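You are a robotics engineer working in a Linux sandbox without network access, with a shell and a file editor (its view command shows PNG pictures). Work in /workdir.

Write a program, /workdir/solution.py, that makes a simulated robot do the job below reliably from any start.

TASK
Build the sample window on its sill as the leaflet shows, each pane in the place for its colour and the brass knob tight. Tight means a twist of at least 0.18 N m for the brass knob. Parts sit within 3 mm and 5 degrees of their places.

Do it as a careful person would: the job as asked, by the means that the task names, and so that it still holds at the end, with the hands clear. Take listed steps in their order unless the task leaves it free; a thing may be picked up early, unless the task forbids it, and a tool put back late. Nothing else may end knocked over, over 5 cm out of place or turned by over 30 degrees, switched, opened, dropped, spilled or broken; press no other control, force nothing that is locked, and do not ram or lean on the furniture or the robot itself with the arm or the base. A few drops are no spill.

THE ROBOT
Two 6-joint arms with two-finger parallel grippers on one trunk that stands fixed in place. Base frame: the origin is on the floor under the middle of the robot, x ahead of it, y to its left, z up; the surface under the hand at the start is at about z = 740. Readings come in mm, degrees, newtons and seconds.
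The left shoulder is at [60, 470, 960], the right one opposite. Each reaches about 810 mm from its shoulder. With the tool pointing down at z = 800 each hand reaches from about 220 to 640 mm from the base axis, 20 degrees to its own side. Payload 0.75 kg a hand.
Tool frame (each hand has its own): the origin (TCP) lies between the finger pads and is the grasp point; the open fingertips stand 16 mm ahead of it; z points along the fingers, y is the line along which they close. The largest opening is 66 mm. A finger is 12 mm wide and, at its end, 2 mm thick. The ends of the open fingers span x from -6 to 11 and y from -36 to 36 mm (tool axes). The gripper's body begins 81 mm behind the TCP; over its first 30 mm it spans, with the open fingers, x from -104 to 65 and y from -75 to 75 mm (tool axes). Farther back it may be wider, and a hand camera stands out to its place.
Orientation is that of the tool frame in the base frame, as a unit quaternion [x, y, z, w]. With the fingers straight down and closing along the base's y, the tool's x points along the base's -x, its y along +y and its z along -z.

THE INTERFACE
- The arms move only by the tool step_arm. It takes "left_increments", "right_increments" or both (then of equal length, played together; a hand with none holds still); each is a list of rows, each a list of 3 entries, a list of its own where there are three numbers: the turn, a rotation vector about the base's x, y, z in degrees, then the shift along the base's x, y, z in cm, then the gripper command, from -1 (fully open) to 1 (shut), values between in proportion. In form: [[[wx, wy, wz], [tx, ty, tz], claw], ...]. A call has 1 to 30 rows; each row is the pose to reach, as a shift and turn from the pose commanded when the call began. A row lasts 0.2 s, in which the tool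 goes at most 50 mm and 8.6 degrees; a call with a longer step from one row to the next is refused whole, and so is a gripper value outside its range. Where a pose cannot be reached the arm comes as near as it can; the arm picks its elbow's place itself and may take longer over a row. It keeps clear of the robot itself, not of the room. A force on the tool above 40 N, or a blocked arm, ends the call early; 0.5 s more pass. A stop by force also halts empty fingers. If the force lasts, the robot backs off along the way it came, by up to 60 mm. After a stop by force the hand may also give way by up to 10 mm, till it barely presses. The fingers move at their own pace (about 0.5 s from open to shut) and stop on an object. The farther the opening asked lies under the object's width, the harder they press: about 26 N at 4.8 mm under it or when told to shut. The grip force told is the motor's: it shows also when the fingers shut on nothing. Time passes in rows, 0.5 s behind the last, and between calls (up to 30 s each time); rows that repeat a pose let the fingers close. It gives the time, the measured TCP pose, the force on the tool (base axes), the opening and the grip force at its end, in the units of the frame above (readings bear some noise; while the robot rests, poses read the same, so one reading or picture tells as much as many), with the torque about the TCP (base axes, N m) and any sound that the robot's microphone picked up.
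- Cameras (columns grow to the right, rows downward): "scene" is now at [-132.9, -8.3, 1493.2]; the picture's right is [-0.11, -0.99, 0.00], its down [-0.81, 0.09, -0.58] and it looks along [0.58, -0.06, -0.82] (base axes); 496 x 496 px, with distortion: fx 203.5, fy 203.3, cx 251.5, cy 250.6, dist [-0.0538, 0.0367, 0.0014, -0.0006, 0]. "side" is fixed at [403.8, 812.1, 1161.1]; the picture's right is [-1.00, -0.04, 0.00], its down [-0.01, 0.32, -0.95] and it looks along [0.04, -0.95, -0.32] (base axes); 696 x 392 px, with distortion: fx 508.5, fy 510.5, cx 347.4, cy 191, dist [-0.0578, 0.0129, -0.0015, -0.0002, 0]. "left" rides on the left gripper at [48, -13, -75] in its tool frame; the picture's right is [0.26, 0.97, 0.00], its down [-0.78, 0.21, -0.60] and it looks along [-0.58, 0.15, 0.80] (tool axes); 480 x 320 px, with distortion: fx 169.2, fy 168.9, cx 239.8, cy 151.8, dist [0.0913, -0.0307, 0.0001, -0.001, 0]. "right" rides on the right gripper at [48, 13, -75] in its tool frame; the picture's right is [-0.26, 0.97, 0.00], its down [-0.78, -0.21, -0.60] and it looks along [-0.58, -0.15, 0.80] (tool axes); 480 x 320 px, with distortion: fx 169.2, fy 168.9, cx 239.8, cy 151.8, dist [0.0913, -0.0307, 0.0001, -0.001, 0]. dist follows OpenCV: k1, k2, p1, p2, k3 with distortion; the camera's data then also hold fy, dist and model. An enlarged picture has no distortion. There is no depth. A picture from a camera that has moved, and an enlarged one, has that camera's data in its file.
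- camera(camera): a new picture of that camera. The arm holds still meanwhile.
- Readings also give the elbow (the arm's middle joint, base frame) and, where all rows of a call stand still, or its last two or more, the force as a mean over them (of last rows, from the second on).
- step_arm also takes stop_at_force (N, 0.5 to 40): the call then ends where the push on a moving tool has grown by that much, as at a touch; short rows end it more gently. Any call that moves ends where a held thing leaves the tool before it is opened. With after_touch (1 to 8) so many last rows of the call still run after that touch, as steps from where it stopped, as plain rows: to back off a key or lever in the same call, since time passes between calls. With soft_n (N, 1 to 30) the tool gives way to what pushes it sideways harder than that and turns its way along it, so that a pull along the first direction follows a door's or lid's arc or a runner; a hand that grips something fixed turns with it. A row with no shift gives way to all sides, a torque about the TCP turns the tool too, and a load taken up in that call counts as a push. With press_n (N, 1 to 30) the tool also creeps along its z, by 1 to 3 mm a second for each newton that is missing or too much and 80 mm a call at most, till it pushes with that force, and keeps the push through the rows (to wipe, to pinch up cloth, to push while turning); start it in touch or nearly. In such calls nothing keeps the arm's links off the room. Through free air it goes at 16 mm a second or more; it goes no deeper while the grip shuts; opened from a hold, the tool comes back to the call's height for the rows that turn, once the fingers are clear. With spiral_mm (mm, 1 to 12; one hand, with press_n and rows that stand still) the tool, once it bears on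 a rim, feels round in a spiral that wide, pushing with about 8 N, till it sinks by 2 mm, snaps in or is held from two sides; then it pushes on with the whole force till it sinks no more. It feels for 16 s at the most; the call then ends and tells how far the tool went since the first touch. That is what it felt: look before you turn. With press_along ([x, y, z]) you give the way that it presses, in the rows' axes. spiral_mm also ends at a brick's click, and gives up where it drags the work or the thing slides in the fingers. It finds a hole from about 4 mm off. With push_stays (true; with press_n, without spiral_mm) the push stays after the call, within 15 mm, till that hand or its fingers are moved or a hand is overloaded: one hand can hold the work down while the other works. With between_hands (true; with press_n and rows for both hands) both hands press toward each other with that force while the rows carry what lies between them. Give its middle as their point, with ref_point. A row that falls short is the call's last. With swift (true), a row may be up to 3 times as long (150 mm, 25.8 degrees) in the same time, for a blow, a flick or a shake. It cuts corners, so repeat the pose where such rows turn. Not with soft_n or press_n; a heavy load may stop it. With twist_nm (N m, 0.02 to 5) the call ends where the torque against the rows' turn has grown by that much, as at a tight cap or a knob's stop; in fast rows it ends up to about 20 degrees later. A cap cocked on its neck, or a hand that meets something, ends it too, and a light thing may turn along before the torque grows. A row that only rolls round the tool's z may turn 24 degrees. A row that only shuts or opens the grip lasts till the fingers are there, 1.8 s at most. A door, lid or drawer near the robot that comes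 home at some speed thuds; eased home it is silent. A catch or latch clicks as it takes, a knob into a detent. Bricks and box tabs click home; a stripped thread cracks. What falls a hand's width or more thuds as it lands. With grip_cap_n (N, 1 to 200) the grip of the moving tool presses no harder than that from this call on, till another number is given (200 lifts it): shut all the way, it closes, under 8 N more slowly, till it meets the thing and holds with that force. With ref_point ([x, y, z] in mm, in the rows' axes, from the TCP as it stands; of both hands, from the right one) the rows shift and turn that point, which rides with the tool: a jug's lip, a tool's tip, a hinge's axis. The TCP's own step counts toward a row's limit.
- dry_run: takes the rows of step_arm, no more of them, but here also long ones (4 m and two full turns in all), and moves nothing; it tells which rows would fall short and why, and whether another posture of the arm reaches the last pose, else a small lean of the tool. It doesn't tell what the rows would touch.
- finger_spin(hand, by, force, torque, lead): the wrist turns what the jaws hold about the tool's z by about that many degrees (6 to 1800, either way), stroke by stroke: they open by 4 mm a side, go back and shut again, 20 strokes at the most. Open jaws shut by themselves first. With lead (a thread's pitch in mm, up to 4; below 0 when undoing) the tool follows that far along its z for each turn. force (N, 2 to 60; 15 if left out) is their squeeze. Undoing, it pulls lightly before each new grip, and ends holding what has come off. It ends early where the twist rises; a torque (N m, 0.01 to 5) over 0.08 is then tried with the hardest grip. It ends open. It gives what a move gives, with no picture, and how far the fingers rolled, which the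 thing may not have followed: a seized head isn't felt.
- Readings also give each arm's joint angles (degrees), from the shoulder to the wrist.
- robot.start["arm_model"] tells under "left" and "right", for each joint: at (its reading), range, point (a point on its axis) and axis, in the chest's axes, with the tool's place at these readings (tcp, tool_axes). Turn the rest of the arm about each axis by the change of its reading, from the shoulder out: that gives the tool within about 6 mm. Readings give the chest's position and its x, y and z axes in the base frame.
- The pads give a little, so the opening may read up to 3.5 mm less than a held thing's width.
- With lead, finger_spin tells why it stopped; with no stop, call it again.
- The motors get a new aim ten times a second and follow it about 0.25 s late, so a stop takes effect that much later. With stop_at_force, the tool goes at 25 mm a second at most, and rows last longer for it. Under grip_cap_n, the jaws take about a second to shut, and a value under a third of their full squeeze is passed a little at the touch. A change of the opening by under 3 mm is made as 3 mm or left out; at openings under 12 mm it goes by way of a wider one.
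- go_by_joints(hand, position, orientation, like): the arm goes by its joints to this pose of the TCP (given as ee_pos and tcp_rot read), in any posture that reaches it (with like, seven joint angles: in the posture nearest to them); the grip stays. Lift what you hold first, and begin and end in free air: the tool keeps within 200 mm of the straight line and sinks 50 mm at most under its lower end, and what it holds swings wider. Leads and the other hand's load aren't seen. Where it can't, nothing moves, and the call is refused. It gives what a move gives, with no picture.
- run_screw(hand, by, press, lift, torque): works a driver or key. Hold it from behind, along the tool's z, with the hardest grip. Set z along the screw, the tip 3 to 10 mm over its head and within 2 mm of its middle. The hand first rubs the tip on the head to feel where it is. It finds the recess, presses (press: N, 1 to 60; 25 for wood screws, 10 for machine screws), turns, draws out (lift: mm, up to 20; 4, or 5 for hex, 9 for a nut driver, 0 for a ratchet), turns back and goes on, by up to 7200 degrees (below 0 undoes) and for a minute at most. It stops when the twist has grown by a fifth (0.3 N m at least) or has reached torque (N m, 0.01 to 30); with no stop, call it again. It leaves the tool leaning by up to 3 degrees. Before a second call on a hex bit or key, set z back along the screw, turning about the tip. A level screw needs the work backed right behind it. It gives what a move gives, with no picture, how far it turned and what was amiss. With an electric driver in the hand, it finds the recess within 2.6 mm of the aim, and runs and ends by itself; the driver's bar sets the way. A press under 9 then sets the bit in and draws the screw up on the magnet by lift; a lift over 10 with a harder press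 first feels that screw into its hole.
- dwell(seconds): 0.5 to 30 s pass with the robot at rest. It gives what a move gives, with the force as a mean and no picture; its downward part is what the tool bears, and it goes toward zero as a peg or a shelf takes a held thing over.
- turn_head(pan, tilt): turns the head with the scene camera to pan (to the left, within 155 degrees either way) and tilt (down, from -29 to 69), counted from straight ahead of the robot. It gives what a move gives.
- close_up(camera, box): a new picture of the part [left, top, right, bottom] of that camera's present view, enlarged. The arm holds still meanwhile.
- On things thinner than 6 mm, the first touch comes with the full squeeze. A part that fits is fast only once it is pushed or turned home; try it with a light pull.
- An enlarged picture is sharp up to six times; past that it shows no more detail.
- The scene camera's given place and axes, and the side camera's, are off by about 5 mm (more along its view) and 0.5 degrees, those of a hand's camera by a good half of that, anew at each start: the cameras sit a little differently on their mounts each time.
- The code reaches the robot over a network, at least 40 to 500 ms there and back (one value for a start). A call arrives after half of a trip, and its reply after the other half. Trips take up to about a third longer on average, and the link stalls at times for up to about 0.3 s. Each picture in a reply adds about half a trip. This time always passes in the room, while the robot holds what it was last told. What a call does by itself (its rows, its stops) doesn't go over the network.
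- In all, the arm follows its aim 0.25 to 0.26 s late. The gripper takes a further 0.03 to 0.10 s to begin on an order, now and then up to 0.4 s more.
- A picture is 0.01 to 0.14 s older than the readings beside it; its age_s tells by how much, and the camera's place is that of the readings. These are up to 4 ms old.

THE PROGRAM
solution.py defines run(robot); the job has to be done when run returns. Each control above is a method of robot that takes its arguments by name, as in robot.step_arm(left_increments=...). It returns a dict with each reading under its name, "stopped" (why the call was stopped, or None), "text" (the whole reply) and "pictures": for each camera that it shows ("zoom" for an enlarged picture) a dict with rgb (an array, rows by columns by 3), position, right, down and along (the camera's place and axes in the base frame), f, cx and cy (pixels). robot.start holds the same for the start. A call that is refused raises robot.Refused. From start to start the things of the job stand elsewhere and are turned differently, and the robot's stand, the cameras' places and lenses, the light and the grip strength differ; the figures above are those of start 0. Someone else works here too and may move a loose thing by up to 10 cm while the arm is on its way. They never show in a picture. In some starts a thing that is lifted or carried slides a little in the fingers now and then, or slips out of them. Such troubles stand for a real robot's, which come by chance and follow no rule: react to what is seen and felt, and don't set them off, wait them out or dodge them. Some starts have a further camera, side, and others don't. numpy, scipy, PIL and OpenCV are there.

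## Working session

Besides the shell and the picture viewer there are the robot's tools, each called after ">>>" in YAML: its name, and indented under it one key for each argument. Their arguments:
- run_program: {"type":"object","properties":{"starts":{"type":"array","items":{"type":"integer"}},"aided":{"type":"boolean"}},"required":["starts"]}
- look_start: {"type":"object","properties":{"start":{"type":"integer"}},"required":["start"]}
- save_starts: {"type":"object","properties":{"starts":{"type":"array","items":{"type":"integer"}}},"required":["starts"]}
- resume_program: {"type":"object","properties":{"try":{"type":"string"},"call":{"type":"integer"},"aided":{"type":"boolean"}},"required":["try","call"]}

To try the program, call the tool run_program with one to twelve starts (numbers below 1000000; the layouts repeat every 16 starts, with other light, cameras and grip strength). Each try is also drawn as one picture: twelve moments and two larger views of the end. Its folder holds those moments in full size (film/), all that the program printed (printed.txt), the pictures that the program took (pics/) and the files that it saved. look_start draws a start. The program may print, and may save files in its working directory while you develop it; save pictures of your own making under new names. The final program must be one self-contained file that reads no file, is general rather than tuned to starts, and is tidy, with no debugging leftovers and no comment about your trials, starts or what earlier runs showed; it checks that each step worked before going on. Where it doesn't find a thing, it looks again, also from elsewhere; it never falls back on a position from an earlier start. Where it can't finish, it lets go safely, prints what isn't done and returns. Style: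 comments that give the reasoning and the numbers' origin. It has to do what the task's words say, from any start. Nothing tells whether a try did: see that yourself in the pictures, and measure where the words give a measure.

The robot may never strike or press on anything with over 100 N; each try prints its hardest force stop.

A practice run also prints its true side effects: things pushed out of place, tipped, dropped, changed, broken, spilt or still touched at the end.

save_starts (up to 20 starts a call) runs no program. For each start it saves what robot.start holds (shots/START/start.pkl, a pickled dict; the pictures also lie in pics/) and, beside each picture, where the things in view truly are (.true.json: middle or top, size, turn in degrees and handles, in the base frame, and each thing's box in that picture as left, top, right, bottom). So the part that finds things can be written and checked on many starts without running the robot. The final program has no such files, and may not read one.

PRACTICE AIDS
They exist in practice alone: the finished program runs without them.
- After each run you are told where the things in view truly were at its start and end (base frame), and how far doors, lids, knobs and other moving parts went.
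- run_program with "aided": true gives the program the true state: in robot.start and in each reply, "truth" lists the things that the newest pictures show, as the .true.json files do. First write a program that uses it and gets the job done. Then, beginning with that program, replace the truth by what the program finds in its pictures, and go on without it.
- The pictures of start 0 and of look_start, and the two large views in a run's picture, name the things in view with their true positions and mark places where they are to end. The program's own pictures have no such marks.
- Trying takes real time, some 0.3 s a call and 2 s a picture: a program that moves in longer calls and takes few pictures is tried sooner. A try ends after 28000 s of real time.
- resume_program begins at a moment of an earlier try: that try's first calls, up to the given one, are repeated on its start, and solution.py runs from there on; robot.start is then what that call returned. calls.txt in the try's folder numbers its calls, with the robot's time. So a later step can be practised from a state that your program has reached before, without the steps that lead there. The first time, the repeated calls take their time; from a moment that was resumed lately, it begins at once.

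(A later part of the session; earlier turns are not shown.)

```bash
cd /workdir; cat src/h_job.py src/z_run.py
```

```text
# ---------------------------------------------------------------- the job

LOOSE = ('rail', *BARS, 'knob')
TIGHT = .18     # N m, from the task
SLIPPING = .11  # over a knob that runs freely, pads that slip on it read 0.16 N m or more, give or take 0.05
# Hand poses from which its camera sees what the deck or the window hides from the head; between
# them they turn each joint far enough to measure its zero.
LOOKOUTS = {hand: [pointing((x, y * side, 1010), heading * DEG * side, tilt * DEG) @ turn('z', roll * DEG * side)
                   for x, y, heading, tilt, roll in ((450, 330, -50, 10, 0), (270, 250, -90, 0, 0), (330, 330, 15, 0, 0),
                                                     (500, 150, -60, 15, 90), (500, 50, 15, 60, -150))]
            for hand, side in SIDES.items()}
SLID = spread((8, 8, .2), (.2, .2, 6))  # how far a thing on the table may be off after a touch


class Job:
    """Takes the leaflet's steps, looking before and after each."""

    def __init__(self, robot):
        self.robot, self.rig = robot, Rig(robot)
        self.world = self.rig.world
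        self.planner, self.finder = Planner(self.world), Finder(self.world)
        self.seats, self.origins = {}, {}  # of the parts put in, and of the blocks that were drawn near
        self.hunches = {}                  # per part: (carrier, pose on it) where it may be if it gets lost
        self.tight = False

    # ------------------------------------------------------------ getting about and looking

    def go(self, hand, pose):
        corners = self.planner.path(hand, pose)
        if corners is None:
            raise Setback(f'the {hand} arm has no free way')
        self.rig.travel(hand, corners)

    def park(self, hand):
        if norm(gap(self.world.pose(hand), PARKED[hand])[:3]) > 40:
            self.go(hand, PARKED[hand])

    def withdraw(self, hand):
        """Draws an empty hand back, or a held part up out of its guides, as far as the reach allows."""
        world, pose, name = self.world, self.world.pose(hand), self.world.held(hand)
        ways = [backed(pose, distance) for distance in range(BACK, 0, -5)]
        if name:
            boxes, room = part_boxes(name).at(world.pose(name)), self.planner.room()
            free = next((h for h in range(0, 200, 5) if boxes.at(frame((0, 0, h))).clearance(room) > 2), 0)
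            ways = [raised(pose, height) for height in range(max(BACK, free + 10), 0, -5)]
        way = next((way for way in ways if joint_room(world.readings_for(hand, way)) > 0), None)
        if way is not None:
            self.rig.slide(hand, way, 4 if name else 6)

    def tiles(self):
        """Three close-ups of the head that together show the table."""
        return self.rig.shots(*[('scene', [(x, y + dy, z) for x, z in ((200, TABLE), (740, TABLE), (680, 950))
                                           for dy in (-220, 220)]) for y in (380, 0, -380)])

    def wake(self):
        """Lifts both arms, parks them out of the head's view, and finds the table and all on it."""
        rig, world = self.rig, self.world
        for hand in SIDES:
            low = 1090 - world.pose(hand)[2, 3]
            rig.play(hand, [rig.aim[hand] - np.eye(6)[1] * np.clip(low / 400, 0, 20 * DEG)])
        for hand in SIDES:
            rig.jump(hand, PARKED[hand])
        rig.read(self.robot.turn_head(pan=0, tilt=48))
        world.scene_camera = camera_pose(self.robot.camera(camera='scene')['pictures']['scene'])
        pictures = self.tiles() + [rig.shoot('scene')]
        self.finder.table(pictures)
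        self.finder.find(sorted(OBSTACLES), pictures)
        self.finder.find(('sill', *LOADS, *LOOSE), pictures[:3])
        for hand in SIDES:
            looks = [rig.shots((hand,)), *self.lookouts(hand)]
            self.finder.lock_on(hand, looks)
            for pictures in looks:
                self.finder.find(self.missing(), pictures)
        if self.missing():
            raise Setback(f'the {self.missing()[0]} is not to be found')

    def missing(self):
        return [name for name in PARTS if name not in self.world.carrier and name not in OBSTACLES]

    def lookouts(self, hand):
        """Takes a hand from lookout to lookout, and gives the pictures of each."""
        self.park(OTHER[hand])
        for pose in LOOKOUTS[hand]:
            if self.planner.path(hand, pose):
                self.go(hand, pose)
                yield self.rig.shots((hand,), (hand, (450, 0, TABLE), 150))

    def survey(self):
        """Checks the places of all that stands on the table, and looks for missing parts, also with the hands."""
        near = self.rig.shots(*[(hand,) for hand in SIDES])
        for hand in SIDES:
            self.park(hand)
        pictures = self.tiles()
        for name in self.world.load_of(None):
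            if name in self.world.fallen:
                self.recover(name, pictures + near)
            elif name not in OBSTACLES:
                self.finder.stayed(name, pictures)
        for name in self.missing():
            self.retrace(name, near)
        for name in self.missing():
            self.recover(name, pictures + near)
        for hand in SIDES:
            looks = self.lookouts(hand)
            while self.missing() and not self.world.held(hand) and (more := next(looks, None)):
                self.world.absorb(more)
                for name in self.missing():
                    self.recover(name, pictures + more)

    def recover(self, name, pictures):
        """Looks for a lost or fallen thing by its colours, then tells from close-ups how it lies."""
        world = self.world
        if PARTS[name] not in FALLS:
            return self.finder.find([name], pictures)
        poses = self.finder.lies(name, pictures)
        if poses:
            pictures = pictures + self.rig.shots(*[(camera, apply(poses[0], corners_of(name)), 20) for camera in ('scene', *SIDES)])
        if self.finder.reconsider(name, pictures, [guess for pose in poses for guess in rests_like(name, pose)]).share > SEEN:
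            world.fallen.add(name)
            world.absorb(pictures)
        elif name in world.carrier:
            world.forget(name)

    def retrace(self, name, pictures):
        """Looks whether a lost part is in the slot that it came from, or in the seat that it was going to."""
        world, hunches = self.world, self.hunches.pop(name, [])
        views = [('scene', apply(world.pose(carrier) @ pose, corners_of(name)), 20) for carrier, pose in hunches]
        pictures = pictures + self.rig.shots(*views)
        count, share, _ = self.finder.reconsider(name, pictures, [(*hunch, spread((7, .7, 4), (1, 7, 1))) for hunch in hunches])
        if count > 20 and share > .45:
            world.absorb(pictures)
        elif hunches:
            world.forget(name)

    def absorb(self, pictures, *suspects):
        """Fits the estimate to pictures, and gives the least share of edges matched among the suspects.

        Each is (name, slack[, axes of the slack]); if it matches poorly, it is tried as shifted by that.
        """
        world = self.world
        before = world.snapshot()
        seen = world.absorb(pictures)
        for name, *slack in suspects:
            count, share, _ = seen[name]
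            if count and share < .7:
                after = world.snapshot()
                world.restore(before)
                world.loosen(name, *slack)
                loose, again = world.snapshot(), world.absorb(pictures)
                points, better, _ = again[name]
                if better > share + .12 and points > count / 2:
                    print('   SHIFTED', name, '%.2f %.2f' % (share, better), gap(after['relative'][name], world.relative[name]) / spread(1, 1))
                    before, seen = loose, again
                else:
                    world.restore(after)
        return min(seen[name].share for name, *_ in suspects)

    def watch(self, hand, name, points=None):
        """Pictures of a part by the head and a hand; close on some points if they are given."""
        whole = apply(self.world.pose(name), corners_of(name))
        return self.rig.shots(('scene', whole, 30), (hand,), (hand, whole if points is None else points, 20))

    def holds(self, hand, name, held):
        """Of a part's pose in the hand and its spins, those that fit the opening best."""
        poses = [held] + (spins(name, held) if name in self.world.fallen else [])
        girths = np.array([np.ptp(corners_of(name) @ unit(np.round(4 * pose[1, :3]))) for pose in poses])
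        misses = np.abs(girths - GIVE - self.world.opening[hand])
        return [pose for pose, miss in zip(poses, misses) if miss < min(misses.min() + 1, 3)]

    def follow(self, hand, pictures, slip, *others):
        """Refits the pose of a held part, which may have slid and turned between the pads.

        After a lift or a carry (slip of 1 or more) it is also tried well lower, and on its other sides.
        """
        world, name = self.world, self.world.held(hand)
        held, slack = world.relative[name], spread((5, .3, 5), (.5, 7, .5))
        world.loosen(name, spread(slip, slip), inv(held) @ frame((0, 0, PAD)))
        if slip >= 1:
            down, holds = -world.pose(hand)[2, :3] * (1, 0, 1), self.holds(hand, name, held)
            guesses = [(pose, spread(2, 8) if name == 'knob' else slack) for pose in holds if pose is not held]
            if guesses and holds[0] is not held:
                world.forget(name)
            else:
                guesses += [(frame(depth * down) @ held, slack) for depth in (5, 15, 25, 35)]
            self.finder.reconsider(name, pictures, [(hand, *guess, inv(guess[0]) @ frame((0, 0, PAD))) for guess in guesses])
        share = self.absorb(pictures, (name, slack, inv(world.relative[name]) @ frame((0, 0, PAD))), *others)
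        if norm(gap(held, world.relative[name])[3:]) > 20 * DEG:
            raise Setback(f'the {name} lies otherwise in the fingers')
        return share

    # ------------------------------------------------------------ taking, passing and laying down

    def clasp(self, hand, name, grip):
        """Comes to a part, makes sure that it is still there, and shuts the fingers on it."""
        rig, world = self.rig, self.world
        self.put_away(hand)
        rig.grip(hand, grip.width + 2 * LEEWAY, 3)
        self.planner.tried.append((hand, world.pose(name) @ grip.pose))
        self.go(hand, backed(world.pose(name) @ grip.pose, BACK))
        # (distance, tolerance) after each look; it lines up before it comes nearer.
        for stages in ((BACK, 3), (22, 3)), ((0, 1.5),):
            pictures = self.watch(hand, name, apply(world.pose(name) @ grip.pose, [(0, y, PAD) for y in pm(grip.width)]))
            carrier = world.carrier[name]
            if carrier in SIDES:
                there = self.follow(carrier, pictures, .2) > SEEN
            elif carrier:
                there = self.absorb(pictures, (carrier, SLID), (name, spread((4, 1, .3), 1))) > SEEN
            else:
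                there = self.finder.stayed(name, pictures)
            if not there:
                if carrier not in (None, *SIDES) and len(self.planner.tried) > 2:
                    self.hunches[name] = [(carrier, world.relative[name])]
                    world.forget(name)
                raise Setback(f'the {name} is not where it was')
            for back, tolerance in stages:
                rig.reach(hand, backed(world.pose(name) @ grip.pose, back), [(0, 0, PAD)], tolerance)
        rig.grip(hand, 0, 6)
        print('   width', world.opening[hand], rig.reply[hand + '_gripper_force'], 'off', gap(world.pose(name) @ grip.pose, world.pose(hand)) / spread(1, 1))

    def take(self, hand, name, grip):
        """Clasps a part. The pads centre and square it; along them it keeps the place that it had."""
        world, giver = self.world, self.world.carrier[name]
        self.clasp(hand, name, grip)
        tool = grip.like.pose @ nudge(gap(grip.pose, inv(world.pose(name)) @ world.pose(hand)) * (1, 0, 1, 0, 1, 0))
        if not self.holds(hand, name, inv(tool)):
            raise Setback(f'the {name} is not between the fingers')
        if giver not in SIDES:
            self.hunches[name] = [(giver, world.relative[name])] if giver else []
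        slack = spread((1.2, .3, 1.2), (.3, 1.8, .3)) if grip.width == grip.like.width else spread((4, .6, 2.5), 3)
        world.put(name, hand, inv(tool), slack, tool @ frame((0, 0, PAD)))
        if giver in SIDES:
            self.release(giver)
            self.park(giver)
        else:
            self.withdraw(hand)
        self.follow(hand, self.watch(hand, name), 1)
        if giver not in SIDES and norm(gap(tool, inv(world.relative[name]))[:3]) > 6:
            self.withdraw(hand)  # it has slid, and may still be in its slot

    def release(self, hand):
        self.rig.grip(hand, self.world.opening[hand] + 2 * LET_GO + 1, 4)
        self.withdraw(hand)

    def hand_over(self, giver, name, pose, grip):
        self.go(giver, pose @ inv(self.world.relative[name]))
        self.follow(giver, self.watch(giver, name), 1)
        self.take(OTHER[giver], name, grip)

    def lay_down(self, hand, name, pose):
        rig, world = self.rig, self.world
        self.go(hand, raised(pose, BACK) @ inv(world.relative[name]))
        for height, tolerance, slip in ((12, 4, 1), (2, 2, .5)):
            self.follow(hand, self.watch(hand, name), slip)
            rig.reach(hand, raised(pose, height) @ inv(world.relative[name]), [world.relative[name][:3, 3]], tolerance, 4)
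        rig.slide(hand, raised(pose, -1.5) @ inv(world.relative[name]), 1.5, False)
        off = gap(pose, world.pose(name))
        print('   laid', off / spread(1, 1))
        self.finder.stand(name, pose @ nudge(off * (1, 1, 0, 0, 0, 1)))
        self.release(hand)
        self.absorb(self.watch(hand, name), (name, SLID))

    def put_away(self, hand):
        """Lays what a hand holds on a free spot."""
        name = self.world.held(hand)
        if name is None:
            return
        pose = self.planner.rest(hand)
        if pose is None:
            raise Setback(f'there is no spot to lay the {name} on')
        self.park(OTHER[hand])
        self.lay_down(hand, name, pose)

    def draw_near(self, block):
        """Pulls a block nearer if a part in it is out of reach. False if there was nothing to do."""
        world, plan = self.world, self.planner.pull(block)
        if not plan and (blocked := self.planner.pull(block, *LOOSE)):
            for name in LOOSE:
                if world.carrier.get(name, 'lost') is None:
                    self.fetch(name, blocked[-1])
            plan = self.planner.pull(block)
        if plan:
            name, hand, grip, shift, _ = plan
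            print('pull', block, shift)
            self.origins.setdefault(block, world.pose(block))
            self.park(OTHER[hand])
            self.clasp(hand, name, grip)
            self.shove(hand, block, shift)
< truncated lines 290-324 >
... SLID))

    # ------------------------------------------------------------ building

    def seat(self, hand, name, seat):
        """Lines a held part up over its guides, sinks it as far as the hand can follow, and lets go."""
        rig, world = self.rig, self.world

        def tool(height):
            return raised(world.pose('sill') @ seat.relative, height) @ inv(world.relative[name])

        def off():
            """The leading points against the mouths of their guides, in the sill's axes."""
            return (apply(inv(world.pose('sill')) @ world.pose(name), seat.leading)
                    - apply(raised(seat.relative, seat.entry), seat.leading))

        def look(slip=.2):
            mouths = apply(raised(world.pose('sill') @ seat.relative, seat.entry), seat.leading)
            share = self.follow(hand, rig.shots(('scene', apply(world.pose('sill'), corners_of('sill'))), ('scene', mouths, 50),
                                                (hand,), (hand, mouths, 25)), slip, ('sill', SLID / 2))
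            print('      seen %.2f' % share, off().ravel(), 'tilt', gap(world.pose('sill') @ seat.relative, world.pose(name))[3:] / DEG,
                  'hand', gap(inv(held), inv(world.relative[name])) / spread(1, 1), rig.reply[hand + '_contact_force'])
            if share < SEEN:
                raise Setback(f'the {name} or the sill is not where it should be')

        def sink(height, step):
            """Lowers the part in its guides; where it catches, lifts it a little and lines it up anew."""
            for _ in range(6):
                rig.slide(hand, tool(height), step, False)
                look(.5)
                reached = off()[:, 2].max() + seat.entry
                if reached < height + 4.5:  # the soft arm alone stops up to 3.5 mm short
                    return
                print('   CAUGHT', reached)
                for _ in range(2):
                    rig.slide(hand, tool(reached + 4), 3, False)
                    look(.5)
            raise Setback(f'the {name} sticks in its guides')

        held = world.relative[name]
        self.go(hand, seat.hover @ inv(held))
        look(1.5)
        self.seats[name] = seat
        self.hunches.setdefault(name, []).append(('sill', seat.relative))
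        fall = self.planner.fall(hand, name, seat)
        self.planner.tried.append((hand, tool(0)))
        rig.slide(hand, tool(seat.entry + NEAR))
        print('   q', world.joints[hand] / DEG, 'fall', fall)
        trim, swoops = np.zeros(6), 0
        for attempt in range(6):
            for k in range(10):
                height = 6 if swoops < 2 else 1.5
                swoops += 1
                trim += rig.swoop(hand, tool(seat.entry + height), trim, apply(world.relative[name], seat.leading)) / min(swoops, 6)
                print('     swoop', off().ravel())
                if height > 2:
                    look()
                elif (np.abs(off()[:, :2]) < seat.play * (1 + k / 8)).all() and off()[:, 2].max() < 2.8:
                    break
            rig.dip(hand, off()[:, 2].mean() + seat.bite + 1)
            look(.5)
            if off()[:, 2].max() > -seat.bite:
                rig.dip(hand, 3)
                look(.5)
            if off()[:, 2].max() < -seat.bite:
                break
            print('   MISSED')
            rig.slide(hand, tool(seat.entry + 12), 4)
            look(1)
        else:
            raise Setback(f'the {name} does not go in')
        for height in seat.stops:
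            if height > fall + 4:
                sink(height, 1.5)
        sink(fall - 1, 3)
        print('   let go at', off()[:, 2] + seat.entry)
        world.put(name, 'sill', seat.relative, spread((.7, .7, 2), .7))
        self.release(hand)
        self.absorb(self.watch(hand, name), (name, spread((1, 1, 5 + fall / 2), (1, 5, 1))))
        print('   left', gap(seat.relative, world.relative[name]) / spread(1, 1))
        if not self.home(name):
            raise Setback(f'the {name} has not gone home')

    def home(self, name):
        """Whether a part is in its seat within the task's 3 mm and 5 degrees."""
        if name not in self.seats or self.world.carrier.get(name) != 'sill':
            return False
        off = gap(self.seats[name].relative, self.world.relative[name])
        return norm(off[:3]) < 3 and norm(off[3:5 if name == 'knob' else 6]) < 5 * DEG  # the knob is round

    def fit(self, names, x, z):
        """Takes the handiest of these like parts to its place in the window."""
        world = self.world
        if any(self.home(n) and self.seats[n].relative[0, 3] == x for n in names):
            return
        names = [n for n in names if not self.home(n) and n in world.carrier]
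        if not names:
            raise Setback('the part is not to be found')
        if world.carrier[names[0]] in LOADS:
            self.draw_near(world.carrier[names[0]])  # while there is still a part to pull it by
        for _ in range(8):
            names = [n for n in names if world.carrier[n] in SIDES] or names
            routes = {n: r for n in names if (r := self.planner.route(n, seats_for(world.pose('sill'), n, x, z)))}
            if not routes:
                if not any(self.loosen_up(n) for n in names):
                    raise Setback(f'the {names[0]} is out of reach')
                continue
            name = min(routes, key=lambda n: routes[n][0])
            _, hand, grip, (act, *how) = routes[name]
            print(name, desc(hand, grip, world.pose(name)), act, 'cost %.1f' % routes[name][0])
            self.park(OTHER[hand])
            if world.carrier[name] != hand:
                self.take(hand, name, grip)
            if act == 'seat':
                return self.seat(hand, name, how[0])
            (self.hand_over if act == 'pass' else self.lay_down)(hand, name, *how)
        raise Setback(f'the {names[0]} finds no grip that serves')

    def loosen_up(self, name):
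        """Does something that may bring a part within reach. False if nothing is left to try."""
        carrier = self.world.carrier[name]
        if carrier in LOADS and self.draw_near(carrier):
            return True
        self.planner.dare += 2
        return self.planner.dare <= 4

    def fetch(self, name, *lane):
        """Brings a loose part to the front if the built window would cut it off, or if it lies in a block's lane."""
        world = self.world
        if name not in world.carrier:
            raise Setback(f'the {name} is not to be found')
        while not self.planner.starts(name, self.planner.room(name)) and self.loosen_up(name):
            pass
        seats = [s for names, x, z in STEPS if name in names for s in seats_for(world.pose('sill'), name, x, z)]
        route = self.planner.fetch(name, seats, *lane)
        if route:
            _, hand, grip, (_, pose) = route
            print('fetch', name, desc(hand, grip, world.pose(name)), pose[:2, 3])
            self.park(OTHER[hand])
            if world.carrier[name] != hand:
                self.take(hand, name, grip)
            self.lay_down(hand, name, pose)

    def tighten(self):
        """Screws the knob down in strokes, till the pads slip on it with more than the task's twist.

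        The joints' friction shows in the twist, by an amount that depends on the posture; so each
        leg of a stroke is held against the same leg of earlier strokes. The knob has facets, so the
        twist swings while the pads slip, and the knob keeps the peak: over 0.014 N m per newton of
        grip. Two legs pass a whole facet. Then the stroke ends, before the pads roll off the knob.
        """
        rig, world = self.rig, self.world

        def stud(height):
            return apply(world.pose('mullion'), (0, 0, RAIL_TOP + height))

        def height():
            return world.pose('knob')[2, 3] - stud(0)[2]

        def tool(heading, sink=0):
            return frame(stud(max(height(), 0) - sink)) @ turn('z', heading) @ grip.pose

        def arc(start, end, rows, sink=0):
            return [world.readings_for(hand, tool(h, sink)) for h in np.linspace(start, end, rows + 1)[1:]]

        def slipped(twists, usual):
            return len(twists) > 1 and np.mean(np.subtract(twists, usual[:len(twists)])[-2:]) > SLIPPING

        def stroke(sink=0, usual=None):
            """Turns to the end or till the pads slip, and swings back open. Gives each leg's twist."""
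            aims, twists = rig.leads(hand, arc(first, last, 8 * legs, sink))[0], []
            for leg in range(legs):
                if not rig.play(hand, aims[8 * leg:8 * leg + 8]):
                    raise Setback('the hand was stopped at the knob')
                twists.append(rig.twist(hand, stud(0)))
                if usual and slipped(twists, usual):
                    break
            rig.grip(hand, grip.width + 12, 3)
            rig.glide(hand, arc(first - len(twists) * span, first, 4 * len(twists)))
            return twists

        plan = self.planner.strokes(stud(0))
        if plan is None:
            raise Setback('the knob is out of reach on its stud')
        hand, grip, first, last = plan
        legs = max(2, round((first - last) / (24 * DEG)))
        span, middle = (first - last) / legs, (first + last) / 2
        print('strokes', desc(hand, grip, np.eye(4)), (first - last) / DEG)
        self.planner.tried.append((hand, tool(middle)))
        self.park(OTHER[hand])
        rig.grip(hand, grip.width + 2 * LEEWAY, 3)
        self.go(hand, backed(tool(middle), BACK))
        if self.absorb(self.watch(hand, 'knob'), ('sill', SLID / 2), ('knob', spread(2, 1))) < SEEN:
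            raise Setback('the knob is not on its stud')
        for back in BACK, 22, 0:
            rig.reach(hand, backed(tool(middle), back), [(0, 0, PAD)], 3)
        rig.glide(hand, arc(middle, first, 4 * legs))
        idle = np.array([stroke() for _ in range(3)])
        free, turns, slips = idle.T.tolist(), 0, []
        print('   idle', idle.mean(0))
        # One slip could be noise; four with the knob seen down on the rail are not.
        while turns < 2 * THREAD and (len(slips) < 4 or max(slips) < TIGHT):
            self.absorb(rig.shots(('scene', stud(0), 160), (hand, stud(height() + 12), 30)), ('sill', SLID / 4))
            rig.reach(hand, tool(first), [(0, 0, PAD)], 1.2)
            rig.grip(hand, 0, 4)
            if abs(world.opening[hand] + GIVE - grip.width) > 3:
                raise Setback('the knob is not between the fingers')
            force = rig.reply[hand + '_gripper_force']
            usual = [np.median(readings) for readings in free]
            twists = stroke(1.5 if turns < 1 else .3, usual)  # the thread catches under a light push
            turned = (len(twists) - slipped(twists, usual)) * span / (2 * np.pi)
            turns += turned
            if height() > 2:
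                for readings, twist in zip(free, twists):
                    readings.append(twist)
            elif slipped(twists, usual):
                slips.append(max(twists - idle.mean(0)[:len(twists)]))
            print('   stroke turns %.2f height %.1f grip %.0f' % (turns, height(), force), twists - idle.mean(0)[:len(twists)], len(slips))
            world.relative['knob'] = raised(world.relative['knob'], -np.clip(turned, 0, max(height(), 0)))
            world.loosen('knob', spread((.2, .2, .4), .2))
            world.loosen('mullion', spread(.05, .1))
        rig.glide(hand, arc(first, middle, 4 * legs))
        self.withdraw(hand)
        world.absorb(self.watch(hand, 'knob'))
        print('   knob height', height(), 'twist', np.array(slips))
        if len(slips) < 4 or max(slips) < TIGHT or height() > 1.5:
            raise Setback('the knob is not surely tight')
        self.seats['knob'].relative = raised(self.seats['knob'].relative, -THREAD)
        self.tight = True

    # ------------------------------------------------------------ the whole

    def back_off(self):
        """After a setback: frees empty fingers, and draws both hands away from what they were at."""
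        for hand in sorted(SIDES, key=lambda hand: bool(self.world.held(hand))):
            if not self.world.held(hand) and self.rig.claw[hand] == 1:
                self.rig.grip(hand, self.world.opening[hand] + 2 * LEEWAY)
            if norm(gap(self.world.pose(hand), PARKED[hand])[:3]) > 40:
                self.withdraw(hand)

    def attempt(self, step, *arguments):
        """Takes a step; after each setback, looks at all again and takes it anew."""
        for tries in range(8):
            try:
                if tries:
                    self.back_off()
                    self.survey()
                step(*arguments)
                self.planner.dare, self.planner.tried = 0, []
                return
            except (Setback, self.robot.Refused) as setback:
                print('SETBACK', setback)
                reason = setback
        raise Setback(reason)

    def steps(self):
        """(needed, step, its arguments); the job goes on after a step that only makes it easier."""
        yield True, self.wake
        for name in LOOSE:
            yield False, self.fetch, name
        for block in LOADS:
            yield False, self.draw_near, block
        for step in STEPS:
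            yield True, self.fit, *step
        yield True, self.tighten

    def clear_up(self):
        """Lays down what is still held, puts the blocks back and takes the hands away."""
        steps = [(self.put_away, hand) for hand in SIDES] + [(self.push_back, block) for block in self.origins]
        for step in [(self.back_off,)] * (not self.tight) + steps + [(self.park, hand) for hand in SIDES]:
            with contextlib.suppress(Setback):
                self.attempt(*step)

    def undone(self):
        """Takes a last look at the window, and lists what is not as it should be."""
        world, names = self.world, sorted({name for names, _, _ in STEPS for name in names})
        amiss = set()
        if 'sill' in world.carrier:
            for name in world.load_of('sill'):
                world.loosen(name, spread(.7, .7))
            views = [('scene', apply(world.pose('sill'), [(x, 0, 0), (x, 0, RAIL_TOP + 25)]), 20) for x in (-85, 0, 85)]
            amiss = {name for name, match in world.absorb(self.rig.shots(*views)).items() if match.share < SEEN}
        faults = [f'the {name} is not in its place' for name in names if not self.home(name) or name in amiss]
        return faults + ['the knob is not tight'] * (not self.tight)


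def run(robot):
    job = Job(robot)
    for needed, *step in job.steps():
        try:
            job.attempt(*step)
        except Setback as setback:
            if needed:
                print(f'Stopped, because {setback}.')
                break
    job.clear_up()
    faults = job.undone()
    print(f'Not done: {"; ".join(faults)}.' if faults else 'The window is built and the knob is tight.')
```

```bash
cd /workdir; cat src/g_plan.py
```

```text
# ---------------------------------------------------------------- planning

PAD = 8       # the pads bear on a part this far ahead of the tool's origin
TIP = 16      # and the fingers end this far ahead of it
GIVE = .9     # the opening reads this much under the width of what the pads hold
LEEWAY = 8    # room between each open finger and the part as the hand comes
LET_GO = 4    # the same as it leaves
BACK = 45     # length of the straight way in and out, and of the lift off a support
NEAR = 14     # fine moves begin this far off a guide or a block
# A part is first brought here from its guides' mouth: over the stud, which stands 30 over the
# posts, and toward the robot, where the reach is easier.
HOVER = (0, -20, 38)
PARKED = {hand: pointing((340, 450 * side, 1100), -55 * DEG * side, 30 * DEG) for hand, side in SIDES.items()}


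class Grip:
    """A way to hold a part: the tool's pose in the part's frame, and the width between the pads.

    like: the grip that it amounts to, if the part is round or is turned square by the pads.
    """

    def __init__(self, pose, width, like=None):
        self.pose, self.width, self.like = pose, width, like or self


def grips_round(points, closings, step=10):
    """Grips at these points for each (heading of the closing line, width), from all round."""
    return [Grip(backed(frame(point) @ turn('z', heading + flip) @ turn('y', np.pi - lean), PAD), width)
            for point in points for heading, width in closings for flip in (0, np.pi)
            for lean in np.radians(np.arange(-180, 180, step))]


POST_GRIPS = grips_round([(0, 0, z) for z in (35, 60, 85, 110, 132)], [(0, 24), (np.pi / 2, 26)])
PANE_GRIPS = grips_round([(x, 0, z) for x in (-42, -21, 0, 21, 42) for z in (-28, 0, 28)
                          if z or abs(x) > 40], [(0, 5)])
KNOB_GRIPS = [Grip(backed(frame((0, 0, z)) @ turn('y', np.pi - lean * DEG), PAD), 27.4)
              for z in (16, 20) for lean in range(-180, 180, 5)]
TURNING_GRIPS = [g for g in KNOB_GRIPS[:72] if g.pose[2, 2] < -.45]


def side_grips(xs, width):
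    """Grips across the height of a bar or rail, for when it has fallen on its side."""
    return [Grip(turn('x', np.pi / 2) @ g.pose, width) for g in grips_round([(x, 0, z) for x in xs for z in pm(4)], [(0, width)], 15)]


GRIPS = {'stile': POST_GRIPS, 'mullion': POST_GRIPS, **{tint: PANE_GRIPS for tint in OPACITY},
         'bar': grips_round([(x, 0, z) for x in (-34, -17, 0, 17, 34) for z in (-6, 8)], [(0, 20)], 5) + side_grips((-34, 0, 34), 16),
         'rail': grips_round([(x, 0, z) for x in range(-100, 101, 20) for z in pm(4)], [(0, 28)]) + side_grips((-60, 0, 60), 18),
         'knob': KNOB_GRIPS + [Grip(way @ g.pose, g.width, g) for g in KNOB_GRIPS for way in ROUND[1:]]}
# Where a part may change hands: over the table's near edge, upright or turned any way.
MEETINGS = np.array([frame(place, axes) for place in ((330, 0, 1000), (400, 0, 1030), (310, 70, 1010), (310, -70, 1010))
                     for axes in [way[:3, :3] for way in ROUND] + list(Rotation.random(500, 0).as_matrix())])


def part_boxes(name):
    """Boxes round a part in its own frame."""
    if name == 'leaflet':
        return Boxes.of([(frame((0, -10, 122)) @ turn('x', -35 * DEG), box(pm(215), pm(12), pm(155), 'white'))])
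    if name == 'level':  # its ends are seen poorly
        return Boxes.of([(np.eye(4), box(pm(260), pm(17), (0, 57), 'red'))])
    return Boxes.of((np.eye(4), s) for s in SHAPES[PARTS[name]])


def hopeless(hand, poses):
    """A quick test for tool poses that lie beyond a joint's end by more than the arm's errors."""
    return joint_room(inverse(hand, np.array(poses))).min() < -6 * DEG


def awkward(tool):
    """Whether the fingers point upward, or one of them is under the other."""
    return tool[2, 2] > .1 or abs(tool[2, 1]) > .8


class Seat:
    """A place in the window: its pose, and how a part goes down into it.

    entry: height over the place at which the part meets its guides; leading: the points that
    meet them; play: how far off these may be; most_fall: greatest height from which the guides
    bring the part home by themselves; bite: how deep it has to be to be surely in them;
    stops: heights on the way down at which it is checked.
    """

    def __init__(self, sill, relative, entry, leading, play, most_fall=0, bite=3.5, stops=()):
        self.relative, self.pose, self.play = relative, sill @ relative, np.array(play)
        self.entry, self.leading, self.most_fall, self.bite = entry, np.array(leading, float), most_fall, bite
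        self.hover, self.stops = frame(sill[:3, :3] @ HOVER) @ raised(self.pose, entry), (entry - 12, *stops)


# Heights over the sill's top, stacked from its groove's floor, 72 mm panes and the bar's web.
LOWER_PANE = 32
BAR = LOWER_PANE + 36 + 4.5
UPPER_PANE = BAR + 4.5 + 36
RAIL_TOP = POST + 18
THREAD = 6  # set on the stud, the knob rests this far over the rail: six turns of 1 mm
LEFT_BAY, RIGHT_BAY = -PITCH / 2, PITCH / 2
WINDOW = Boxes.of([(np.eye(4), box(pm(155), pm(25), (0, RAIL_TOP + 15), 'white'))])

# The leaflet's steps 2 to 7: what goes where (x and z on the sill; x runs to the robot's right).
STEPS = [(('mullion',), 0, 0), (STILES, -PITCH, 0), (STILES, PITCH, 0),
         (('bronze',), RIGHT_BAY, LOWER_PANE), (('frosted',), LEFT_BAY, LOWER_PANE),
         (BARS, LEFT_BAY, BAR), (BARS, RIGHT_BAY, BAR),
         (('green',), RIGHT_BAY, UPPER_PANE), (('blue',), LEFT_BAY, UPPER_PANE),
         (('rail',), 0, POST + 9),
         (('knob',), 0, RAIL_TOP + THREAD)]


def seats_for(sill, name, x, z):
    """The seats at this place in the sill's frame, one for each way round that the part fits."""
    kind, place = PARTS[name], frame((x, 0, z))
    both = place, place @ turn('z', np.pi)
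    if kind in ('stile', 'mullion'):
        return [Seat(sill, p, TENON, [(0, 0, -TENON)], (.8, .8)) for p in ([both[x > 0]] if x else both)]
    if kind == 'knob':
        return [Seat(sill, place @ way, STUD - 18 - THREAD, [(0, 0, 0)], (.6, .6)) for way in ROUND]
    if kind == 'rail':  # it meets the stud first, and the stiles' dowels 16 mm lower
        return [Seat(sill, p, STUD, [(k, 0, -9) for k in (-PITCH, 0, PITCH)], (.6, .6), stops=[DOWEL - 7]) for p in both]
    # A bar may be let go once its tongues are in the grooves; a pane has to be in by over half.
    half, guided, bite = (8, 8, 6) if kind == 'bar' else (36, 40, 3.5)
    entry = POST - z + half
    return [Seat(sill, p, entry, [(k, 0, -half) for k in pm(55)], (.8, .5), entry - guided, bite) for p in both]


class Planner:
    """Chooses grips, hand-overs, pushes and paths that are in reach and clear of all that is known."""
    BODY = {hand: Boxes.of((np.eye(4), s) for s in HAND_BODY + [LENS_BOX[hand]]) for hand in SIDES}
    DECK = Boxes.of([(np.eye(4), DECK)])
    LINKS = {k: Boxes.of([(np.eye(4), s)]) for k, s in ARM_LINKS.items()}

    def __init__(self, world):
        self.world, self.finger_boxes, self.usable = world, {}, {}
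        self.dare = 0    # margins (mm, degrees) that are given up where nothing else goes
        self.tried = []  # (hand, tool pose) used in this step; after a setback others are preferred

    def fingers(self, opening):
        opening = round(min(opening, FULL_OPENING))
        if opening not in self.finger_boxes:
            self.finger_boxes[opening] = Boxes.of(fingers(np.eye(4), opening, FINGER_BLOCKS))
        return self.finger_boxes[opening]

    def hand(self, hand, opening):
        return self.BODY[hand] + self.fingers(opening)

    def arm(self, hand, q, tip):
        """The arm's boxes at these readings; tip: the boxes that ride with the tool."""
        frames = self.world.bent_chain(hand, q)[0]
        return sum((link.at(frames[k]) for k, link in self.LINKS.items()), tip.at(frames[6]))

    def loaded(self, hand):
        """The hand as it is, with what it holds."""
        boxes, name = self.hand(hand, self.world.opening[hand]), self.world.held(hand)
        return boxes + part_boxes(name).at(self.world.relative[name]) if name else boxes

    def room(self, *without):
        """Boxes of the furniture and of the parts that no hand holds."""
        names = [n for n, carrier in self.world.carrier.items() if n not in without and carrier not in SIDES]
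        return sum((part_boxes(n).at(self.world.pose(n)) for n in names),
                   Boxes.of((np.eye(4), s) for s in (TABLE_TOP, DECK)))

    def strain(self, hand, poses, easy=25):
        """A cost for coming within easy degrees of a joint's end at these tool poses; None beyond."""
        if hopeless(hand, poses):
            return None
        readings = [self.world.readings_for(hand, pose) for pose in poses]
        least = min(map(joint_room, readings)) / DEG
        if least < 4 - self.dare:
            return None
        # The robot refuses poses that, as read, bring the hand within some 15 mm of its deck.
        if any(self.BODY[hand].at(forward(hand, q)).clearance(self.DECK, 20) < 18 - self.dare for q in readings):
            return None
        return 1.5 * max(0, 1 - least / easy) ** 2

    def grudge(self, hand, tool):
        return sum(3 * np.exp(-norm(gap(pose, tool) / spread(30, 30)) ** 2) for its, pose in self.tried if its == hand)

    def clear(self, hand, pose, opening, room, body=6, tips=1.5):
        """Whether the hand is clear at a pose; the fingers may come closer than the rest."""
        if self.fingers(opening).at(pose).clearance(room, tips) < tips - self.dare:
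            return False
        forearm = self.LINKS[2].at(chain(hand, inverse(hand, pose))[2])
        return (self.BODY[hand].at(pose) + forearm).clearance(room, body) >= body

    def grips(self, name):
        """The part's grips at which it is clear of the gripper's body, for each hand."""
        kind = PARTS[name]
        if kind not in self.usable:
            boxes = part_boxes(name)
            self.usable[kind] = [(hand, g) for hand in SIDES for g in GRIPS[kind]
                                 if self.BODY[hand].at(g.pose).clearance(boxes, 5) >= 5]
        return self.usable[kind]

    def burden(self, name, grip, pose):
        """A cost for a part that hangs off to one side of the pads, a leaning tool and a shallow hold."""
        tool = pose @ grip.pose
        lever = apply(pose, middle_of(name)) - apply(tool, (0, 0, PAD))
        depth = apply(pose, corners_of(name))[:, 2].max() - apply(tool, (0, 0, TIP))[2]
        lean = np.arccos(np.clip(-tool[2, 2], -1, 1))
        return (norm(lever[:2]) / 35) ** 2 + (lean / (65 * DEG)) ** 2 + max(0, 35 - depth) / 70

    def pick_cost(self, name, hand, grip, pose, room):
        tool = pose @ grip.pose
        ways = [tool, backed(tool, BACK / 2), backed(tool, BACK), raised(tool, BACK / 2), raised(tool, BACK)]
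        if awkward(tool) or hopeless(hand, ways):
            return None
        if not all(self.clear(hand, p, grip.width + 2 * LEEWAY, room) for p in ways):
            return None
        strain = self.strain(hand, ways[::2])
        return None if strain is None else strain + self.burden(name, grip, pose) + self.grudge(hand, tool)

    def place_cost(self, name, hand, grip, seat, room):
        """Cost of seating a part with this grip, and the height from which it is left to slide."""
        tool = seat.pose @ grip.pose
        if awkward(tool) or hopeless(hand, [seat.hover @ grip.pose, raised(tool, seat.entry + NEAR)]):
            return None
        opening, fall, most = grip.width + 2 * LET_GO, np.inf, seat.most_fall + 5 * self.dare * (name in OPACITY)
        heights = np.r_[np.arange(seat.entry + NEAR, most, -15), np.arange(most, 0, -2), 0]
        q = inverse(hand, raised(tool, heights[0]))
        bend = inv(self.world.bent_chain(hand, q)[0][6]) @ forward(hand, q)
        for height in heights:
            pose = raised(tool, height)
            if (joint_room(inverse(hand, pose @ bend)) < (6 - self.dare) * DEG or not self.clear(hand, pose, opening, room, 5)
                    or self.fingers(grip.width - 1).at(pose).clearance(room) < 2.5 - self.dare / 2):
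                break
            fall = height
        if fall > most:
            return None
        ways = [backed(raised(tool, fall), d) for d in (0, BACK / 2, BACK)] + [seat.hover @ grip.pose]
        # Fine moves go astray near a stretched elbow or a straight wrist, so the entry needs more room.
        strains = self.strain(hand, ways), self.strain(hand, [raised(tool, seat.entry)], 45)
        if None in strains or not all(self.clear(hand, p, opening, room, 5) for p in ways):
            return None
        camera = inv(raised(tool, seat.entry) @ self.world.mount[hand])
        seen = apply(camera, apply(raised(seat.pose, seat.entry), seat.leading))
        hidden = np.mean((np.abs(seen[:, :2]) > seen[:, 2:] * (1.3, .85)).any(1))
        cost = strains[0] + 2 * strains[1] + 2 * self.burden(name, grip, seat.pose) + self.grudge(hand, tool)
        return cost + hidden + fall / 15, fall

    def fall(self, hand, name, seat):
        """The height at which the part, as it is held now, has to be let go."""
        grip = Grip(inv(self.world.relative[name]), self.world.opening[hand] + GIVE)
        for self.dare in range(self.dare, 5, 2):
            found = self.place_cost(name, hand, grip, seat, self.room(name))
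            if found:
                return found[1]
        raise Setback(f'the {name} cannot be seated as it is held')

    def picks(self, name, pose, room):
        """(cost, hand, grip) of the ways to take a part that lies at this pose, the best first."""
        for grips in self.grips(name), self.askew(name, pose, room):
            costs = [(cost, hand, g) for hand, g in grips if (cost := self.pick_cost(name, hand, g, pose, room)) is not None]
            if costs:
                return sorted(((cost + abs(g.width - g.like.width) / 8, hand, g) for cost, hand, g in costs), key=lambda c: c[0])
        return []

    def askew(self, name, pose, room):
        """Grips that come at a bar or rail off square, rolled or skewed, for where no other reaches."""
        if PARTS[name] in ('bar', 'rail'):
            skews = [('x', -12), ('x', 12)] + [('z', angle) for angle in (-15, 15, -30, 30, -45, 45)]
            for (axis, angle), (hand, grip) in itertools.product(skews, self.grips(name)):
                point, angle = frame(apply(grip.pose, (0, 0, PAD))), angle * DEG
                spin = point @ turn(axis, angle) @ inv(point)
                if not awkward(pose @ grip.pose) and part_boxes(name).at(raised(pose @ spin, 6)).clearance(room, 2) >= 2:
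                    yield hand, Grip(spin @ grip.pose, grip.width / np.cos(angle) + 16 * np.tan(abs(angle)), grip)  # pads: 16 mm

    def places(self, name, seats, among):
        """(cost, hand, grip, seat, fall) of the ways to seat a part, the best first."""
        room = self.room(name)
        costs = ((self.place_cost(name, hand, g, seat, room), hand, g, seat) for hand, g in among for seat in seats)
        return sorted(((c[0], hand, g, seat, c[1]) for c, hand, g, seat in costs if c), key=lambda c: c[0])

    def handover(self, name, starts, places, limit=np.inf):
        """The cheapest route under limit on which the part changes hands in the air, or None."""
        poses, room, eases = MEETINGS @ frame(-middle_of(name)), self.room(name), {}

        def ease(hand, grip):
            """Per meeting: degrees of room in the joints, less some for a tilted or levering load."""
            if (hand, grip) not in eases:
                tools = poses @ grip.pose
                least = np.minimum(*(joint_room(inverse(hand, backed(tools, d))) for d in (0, BACK))) / DEG
                lever = norm((tools @ (0, 0, PAD, 1) - MEETINGS[:, :, 3])[:, :2], 1)
                eases[hand, grip] = np.where(least > 12, np.minimum(least, 35) - lever / 4 + 5 * (poses[:, 2, 2] - 1), -np.inf)
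            return eases[hand, grip]

        pairs = ((a[0] + b[0] + 2, *a[1:], *b[1:3]) for a in starts for b in places if a[1] != b[1])
        for cost, giver, first, taker, taken in sorted((p for p in pairs if p[0] < limit), key=lambda p: p[0]):
            given = first.like
            if norm((given.pose - taken.pose) @ (0, 0, PAD, 1)) < 35 or norm((given.pose - taken.pose) @ (0, 0, -100, 1)) < 130:
                continue
            both = np.minimum(ease(giver, given), ease(taker, taken))
            giving, taking = self.hand(giver, given.width + 2 * LET_GO), self.hand(taker, taken.width + 2 * LEEWAY)
            if both.max() < 5 or any(giving.at(backed(given.pose, out)).clearance(taking.at(backed(taken.pose, back)), 12) < 12
                                     for out, back in ((0, 0), (0, BACK / 2), (BACK / 2, 0), (0, BACK), (BACK, 0))):
                continue
            for k in np.argsort(-both)[:min(8, (both >= 5).sum())]:
                tools = [(hand, backed(poses[k] @ g.pose, d)) for hand, g in ((giver, given), (taker, taken)) for d in (0, BACK)]
                arms = [self.arm(hand, inverse(hand, tool), self.BODY[hand]) for hand, tool in tools[::2]]
                if (arms[0].clearance(arms[1], 20) >= 20 and part_boxes(name).at(poses[k]).clearance(room, 20) >= 20
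                        and all(self.clear(hand, tool, FULL_OPENING, room, 20, 20) for hand, tool in tools)):
                    return cost, giver, first, ('pass', poses[k], taken)
        return None

    def relay(self, name, starts, places):
        """A first hand-over to any grip from which a second one leads to the seat, or None."""
        holder = starts[0][1]
        middles = [(norm(apply(g.pose, (0, 0, PAD)) - middle_of(name)) / 35, hand, g) for hand, g in self.grips(name)
                   if hand != holder and g.like is g]
        for middle in sorted(middles, key=lambda m: m[0]):
            if (first := self.handover(name, starts[:1], [middle])) and self.handover(name, [middle], places):
                return first
        return None

    def spots(self, name, room, side=np.eye(4)):
        """Poses on the table, the handiest first, in which a part has 20 mm of room all round."""
        boxes, corners, table = part_boxes(name).at(side), apply(side, corners_of(name)), self.world.table
        wide = Boxes(boxes.middle, boxes.axes, boxes.half + (20, 20, 0) @ np.abs(boxes.axes))
        for spot, way in itertools.product(self.world.free_spots, ROUND[::2]):
            pose = frame((*spot, TABLE - corners[:, 2].min())) @ way
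            over = np.abs(apply(pose, corners) - table.middle)[:, :2] - table.half[:2]
            if over.max() < 10 and wide.at(raised(pose, 3)).clearance(room, 2) >= 2:
                yield pose @ side

    def stopover(self, name, starts, places, room, limit=np.inf, side=np.eye(4)):
        """The cheapest route under limit on which the part is laid on a free spot and taken anew."""
        best, table = None, Boxes.of([(np.eye(4), TABLE_TOP)]).at(inv(frame((500, 0, TABLE)) @ lying(name, side)))
        places = [p for p in places if self.hand(p[1], p[2].width + 2 * LEEWAY).at(p[2].pose).clearance(table, 2) >= 1.5]
        for tried, pose in enumerate(self.spots(name, room, side)):
            if not starts or not places or starts[0][0] + places[0][0] + 3 >= limit or best and tried > 150:
                break
            puts = ((cost + more, hand, g) for cost, hand, g in starts[:15]
                    if (more := self.pick_cost(name, hand, g.like, pose, room)) is not None)
            gets = (cost + more for cost, hand, g, _, _ in places[:20] for spun in ROUND[::2 if name == 'knob' else 24]
                    if (more := self.pick_cost(name, hand, g, pose @ spun, room)) is not None)
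            put = next(puts, None)
            cost = put[0] + next(gets, np.inf) + 3 if put else np.inf
            if cost < limit:
                limit, best = cost, (cost, *put[1:], ('rest', pose))
        return best

    def rest(self, hand):
        """A pose on a free spot in which the hand can lay down what it holds, or None."""
        name, room = self.world.held(hand), self.room()
        grip = self.starts(name, room)[0][2]
        sides = [np.eye(4)] if PARTS[name] in STANDING else turns('x', 90, -90) + turns('y', 90, -90)
        return next((pose for side in sides for pose in self.spots(name, room, side)
                     if self.pick_cost(name, hand, grip, pose, room) is not None), None)

    def starts(self, name, room):
        """The ways to take a part, or the grip in which it is held already."""
        holder = self.world.carrier[name]
        if holder not in SIDES:
            return self.picks(name, self.world.pose(name), room)
        return [(0, holder, Grip(inv(self.world.relative[name]), self.world.opening[holder] + GIVE))]

    def route(self, name, seats):
        """How a part gets to its seat: cost, first hand and grip, and what that hand then does.

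        A hand-over costs as much as a slide of 30 mm, a stop on the table half as much again.
        """
        room = self.room(name)
        starts = self.starts(name, room)
        places = self.places(name, seats, [(hand, g) for hand, g in self.grips(name) if g.like is g]) if starts else []
        direct = self.places(name, seats, [starts[0][1:]]) if self.world.carrier[name] in SIDES else places
        first = {(hand, g.like): (cost, g) for cost, hand, g in starts[::-1]}
        best = min(((first[hand, g][0] + cost, hand, first[hand, g][1], ('seat', seat, fall))
                    for cost, hand, g, seat, fall in direct if (hand, g) in first), key=lambda r: r[0], default=(np.inf,))
        best = self.handover(name, starts, places, best[0]) or best
        if PARTS[name] in ('bar', 'rail', 'knob'):
            best = self.stopover(name, starts, places, room, best[0]) or best
        if name == 'knob' and len(best) == 1:  # from upside down it is righted by way of its side
            return next(filter(None, (self.stopover(name, starts, places, room, side=s) for s in turns('y', 90, -90))), None)
        return best if len(best) > 1 else self.relay(name, starts, places) if places else None

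    def fetch(self, name, seats, lane=Boxes.of([])):
        """A route to a free spot for a part that the built window would hide or cut off, else None.

        lane: room that has to be cleared, and kept free, for a block.
        """
        room, sill, here = self.room(name), self.world.pose('sill'), self.world.pose(name)
        later = room + WINDOW.at(sill) + lane
        along, behind, _ = apply(inv(sill), here[:3, 3])
        lying = self.world.carrier[name] not in SIDES
        amiss = behind > 0 and abs(along) < 200 or part_boxes(name).at(here).clearance(lane) < 10
        if lying and not amiss and self.picks(name, here, later):
            return None
        places = self.places(name, seats, [(hand, g) for hand, g in self.grips(name) if g.like is g])
        starts = self.starts(name, room)
        return self.stopover(name, starts, places, later) or not lying and self.stopover(name, starts, places, room)

    def pull(self, block, *without):
        """How to draw a block nearer if a part in it is out of reach: handle, hand, grip, shift and lane.

        The handle is its nearest part; pulled by that, the block follows like a trailer.
        """
        world, here = self.world, self.world.pose(block)
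        load = sorted(world.load_of(block), key=lambda n: world.relative[n][1, 3])
        bare, rest = self.room(*PARTS), self.room(block, *load, *without)

        def easy(shift, most):
            picks = (self.picks(name, frame(shift) @ world.pose(name), bare) for name in load[::-1])
            return all(p and p[0][0] < most for p in picks)

        if len(load) < 2 or easy(np.zeros(3), 2.5):
            return None
        boxes = sum((part_boxes(n).at(world.relative[n]) for n in load), part_boxes(block))
        handles = self.picks(load[0], world.pose(load[0]), self.room(load[0], *without))
        for most, length, angle in itertools.product((1.2, 2.3), range(20, 130, 10), (0, -15, 15, -30, 30)):
            shift = (here @ turn('z', angle * DEG))[:3, 1] * -length
            lane = boxes.at(frame(shift / 2) @ here) + boxes.at(frame(shift) @ here)
            if lane.at(frame((0, 0, 14))).clearance(rest, 8) >= 8 and easy(shift, most):
                for _, hand, grip in handles:
                    if self.pick_cost(load[0], hand, grip, frame(shift) @ world.pose(load[0]), rest) is not None:
                        return load[0], hand, grip, shift, lane
        return None

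    def push(self, block, shift):
        """Hand and tool pose at which both open fingertips touch the side that faces away from shift."""
        here, half, room = self.world.pose(block), SHAPES[block][0].half, self.room(block)
        inward = max((here[:3, k] * sign for k in (0, 1) for sign in (1, -1)), key=lambda way: way @ shift)
        tip = (here[:3, 3] - inward * (np.abs(inward @ here[:3, :3]) @ half + 3)) * (1, 1, 0) + (0, 0, TABLE + 11)
        options = []
        for hand, tilt, roll in itertools.product(SIDES, (5, 15, 25, 35, 45, 55), (0, np.pi)):
            tool = backed(pointing(tip, np.arctan2(inward[1], inward[0]), tilt * DEG) @ turn('z', roll), TIP)
            ends = [frame(-NEAR * unit(shift)) @ tool, frame(shift) @ tool]
            ways = [backed(end, d) for end in ends for d in (0, BACK)]
            strain = self.strain(hand, ways)
            if strain is not None and all(self.clear(hand, p, FULL_OPENING, room, 10) for p in ways):
                options.append((strain + tilt / 100, hand, tool))
        return min(options, key=lambda o: o[0])[1:] if options else None

    def strokes(self, knob):
        """The best way to turn the knob on its stud: hand, grip, first and last heading; or None.

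        The stud is mostly out of reach from straight above, so the leaning tool swings round it.
        It comes and goes at the middle of its swing, where the arm is stretched least.
        """
        room, found = self.room('knob'), []
        for hand, grip in itertools.product(SIDES, TURNING_GRIPS):
            run, last = [], None
            for heading in np.radians(np.arange(360, -365, -5)):
                tool = frame(knob) @ turn('z', heading) @ grip.pose
                q = inverse(hand, tool)
                fine = joint_room(q) > 8 * DEG and q[2] > 36 * DEG and self.clear(hand, tool, grip.width + 2 * LEEWAY, room, 6, 3)
                if not fine or run and np.abs(q - last).max() > 20 * DEG:
                    if len(run) > 4:
                        middle = frame(knob) @ turn('z', np.mean(run)) @ grip.pose
                        strain = self.strain(hand, [backed(raised(middle, THREAD), BACK)])
                        if strain is not None:
                            worth = (run[0] - run[-1]) / (20 * DEG) - strain - self.grudge(hand, middle)
                            found.append((worth, hand, grip, run[0], run[-1]))
                    run = []
                if fine:
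                    run, last = run + [heading], q
        return max(found, key=lambda s: s[0])[1:] if found else None

    def path(self, hand, target):
        """Joint readings through which the hand gets to a pose with its load, or None."""
        world, other = self.world, OTHER[hand]
        start, goal, tip = world.joints[hand], world.readings_for(hand, target), self.loaded(hand)
        if joint_room(goal) < 0:
            return None
        room = self.room() + self.DECK.at(frame((8, 0, 8))) + self.arm(other, world.joints[other], self.loaded(other))
        ends = [(world.pose(hand)[:3, 3], self.arm(hand, start, tip).clearance(room)),
                (target[:3, 3], self.arm(hand, goal, tip).clearance(room))]

        def free(a, b):
            # Soft joints stray up to 15 mm on the way; near an end, its own room must do.
            for q in np.linspace(a, b, int(np.abs(b - a).max() / (1.5 * DEG)) + 3)[1:]:
                place = forward(hand, q)[:3, 3]
                needed = min(18, *(clear - 1 + max(0, norm(place - end) - 20) / 6 for end, clear in ends))
                if self.arm(hand, q, tip).clearance(room, needed) < needed:
                    return False
            return True

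        def aside(q, scale):
            pose = forward(hand, q)
            shift = scale * (world.rng.normal(size=3) * 50 + (-20, 20 * SIDES[hand], 70))
            return inverse(hand, frame(shift) @ backed(pose, scale * world.rng.uniform(0, 60)))

        if free(start, goal):
            return [goal]
        for scale in np.linspace(.3, 2.5, 120):
            a, b = aside(start, scale), aside(goal, scale)
            if min(joint_room(a), joint_room(b)) > 3 * DEG and free(start, a) and free(goal, b) and free(a, b):
                return [b, goal] if free(start, b) else [a, goal] if free(a, goal) else [a, b, goal]
        return None
```

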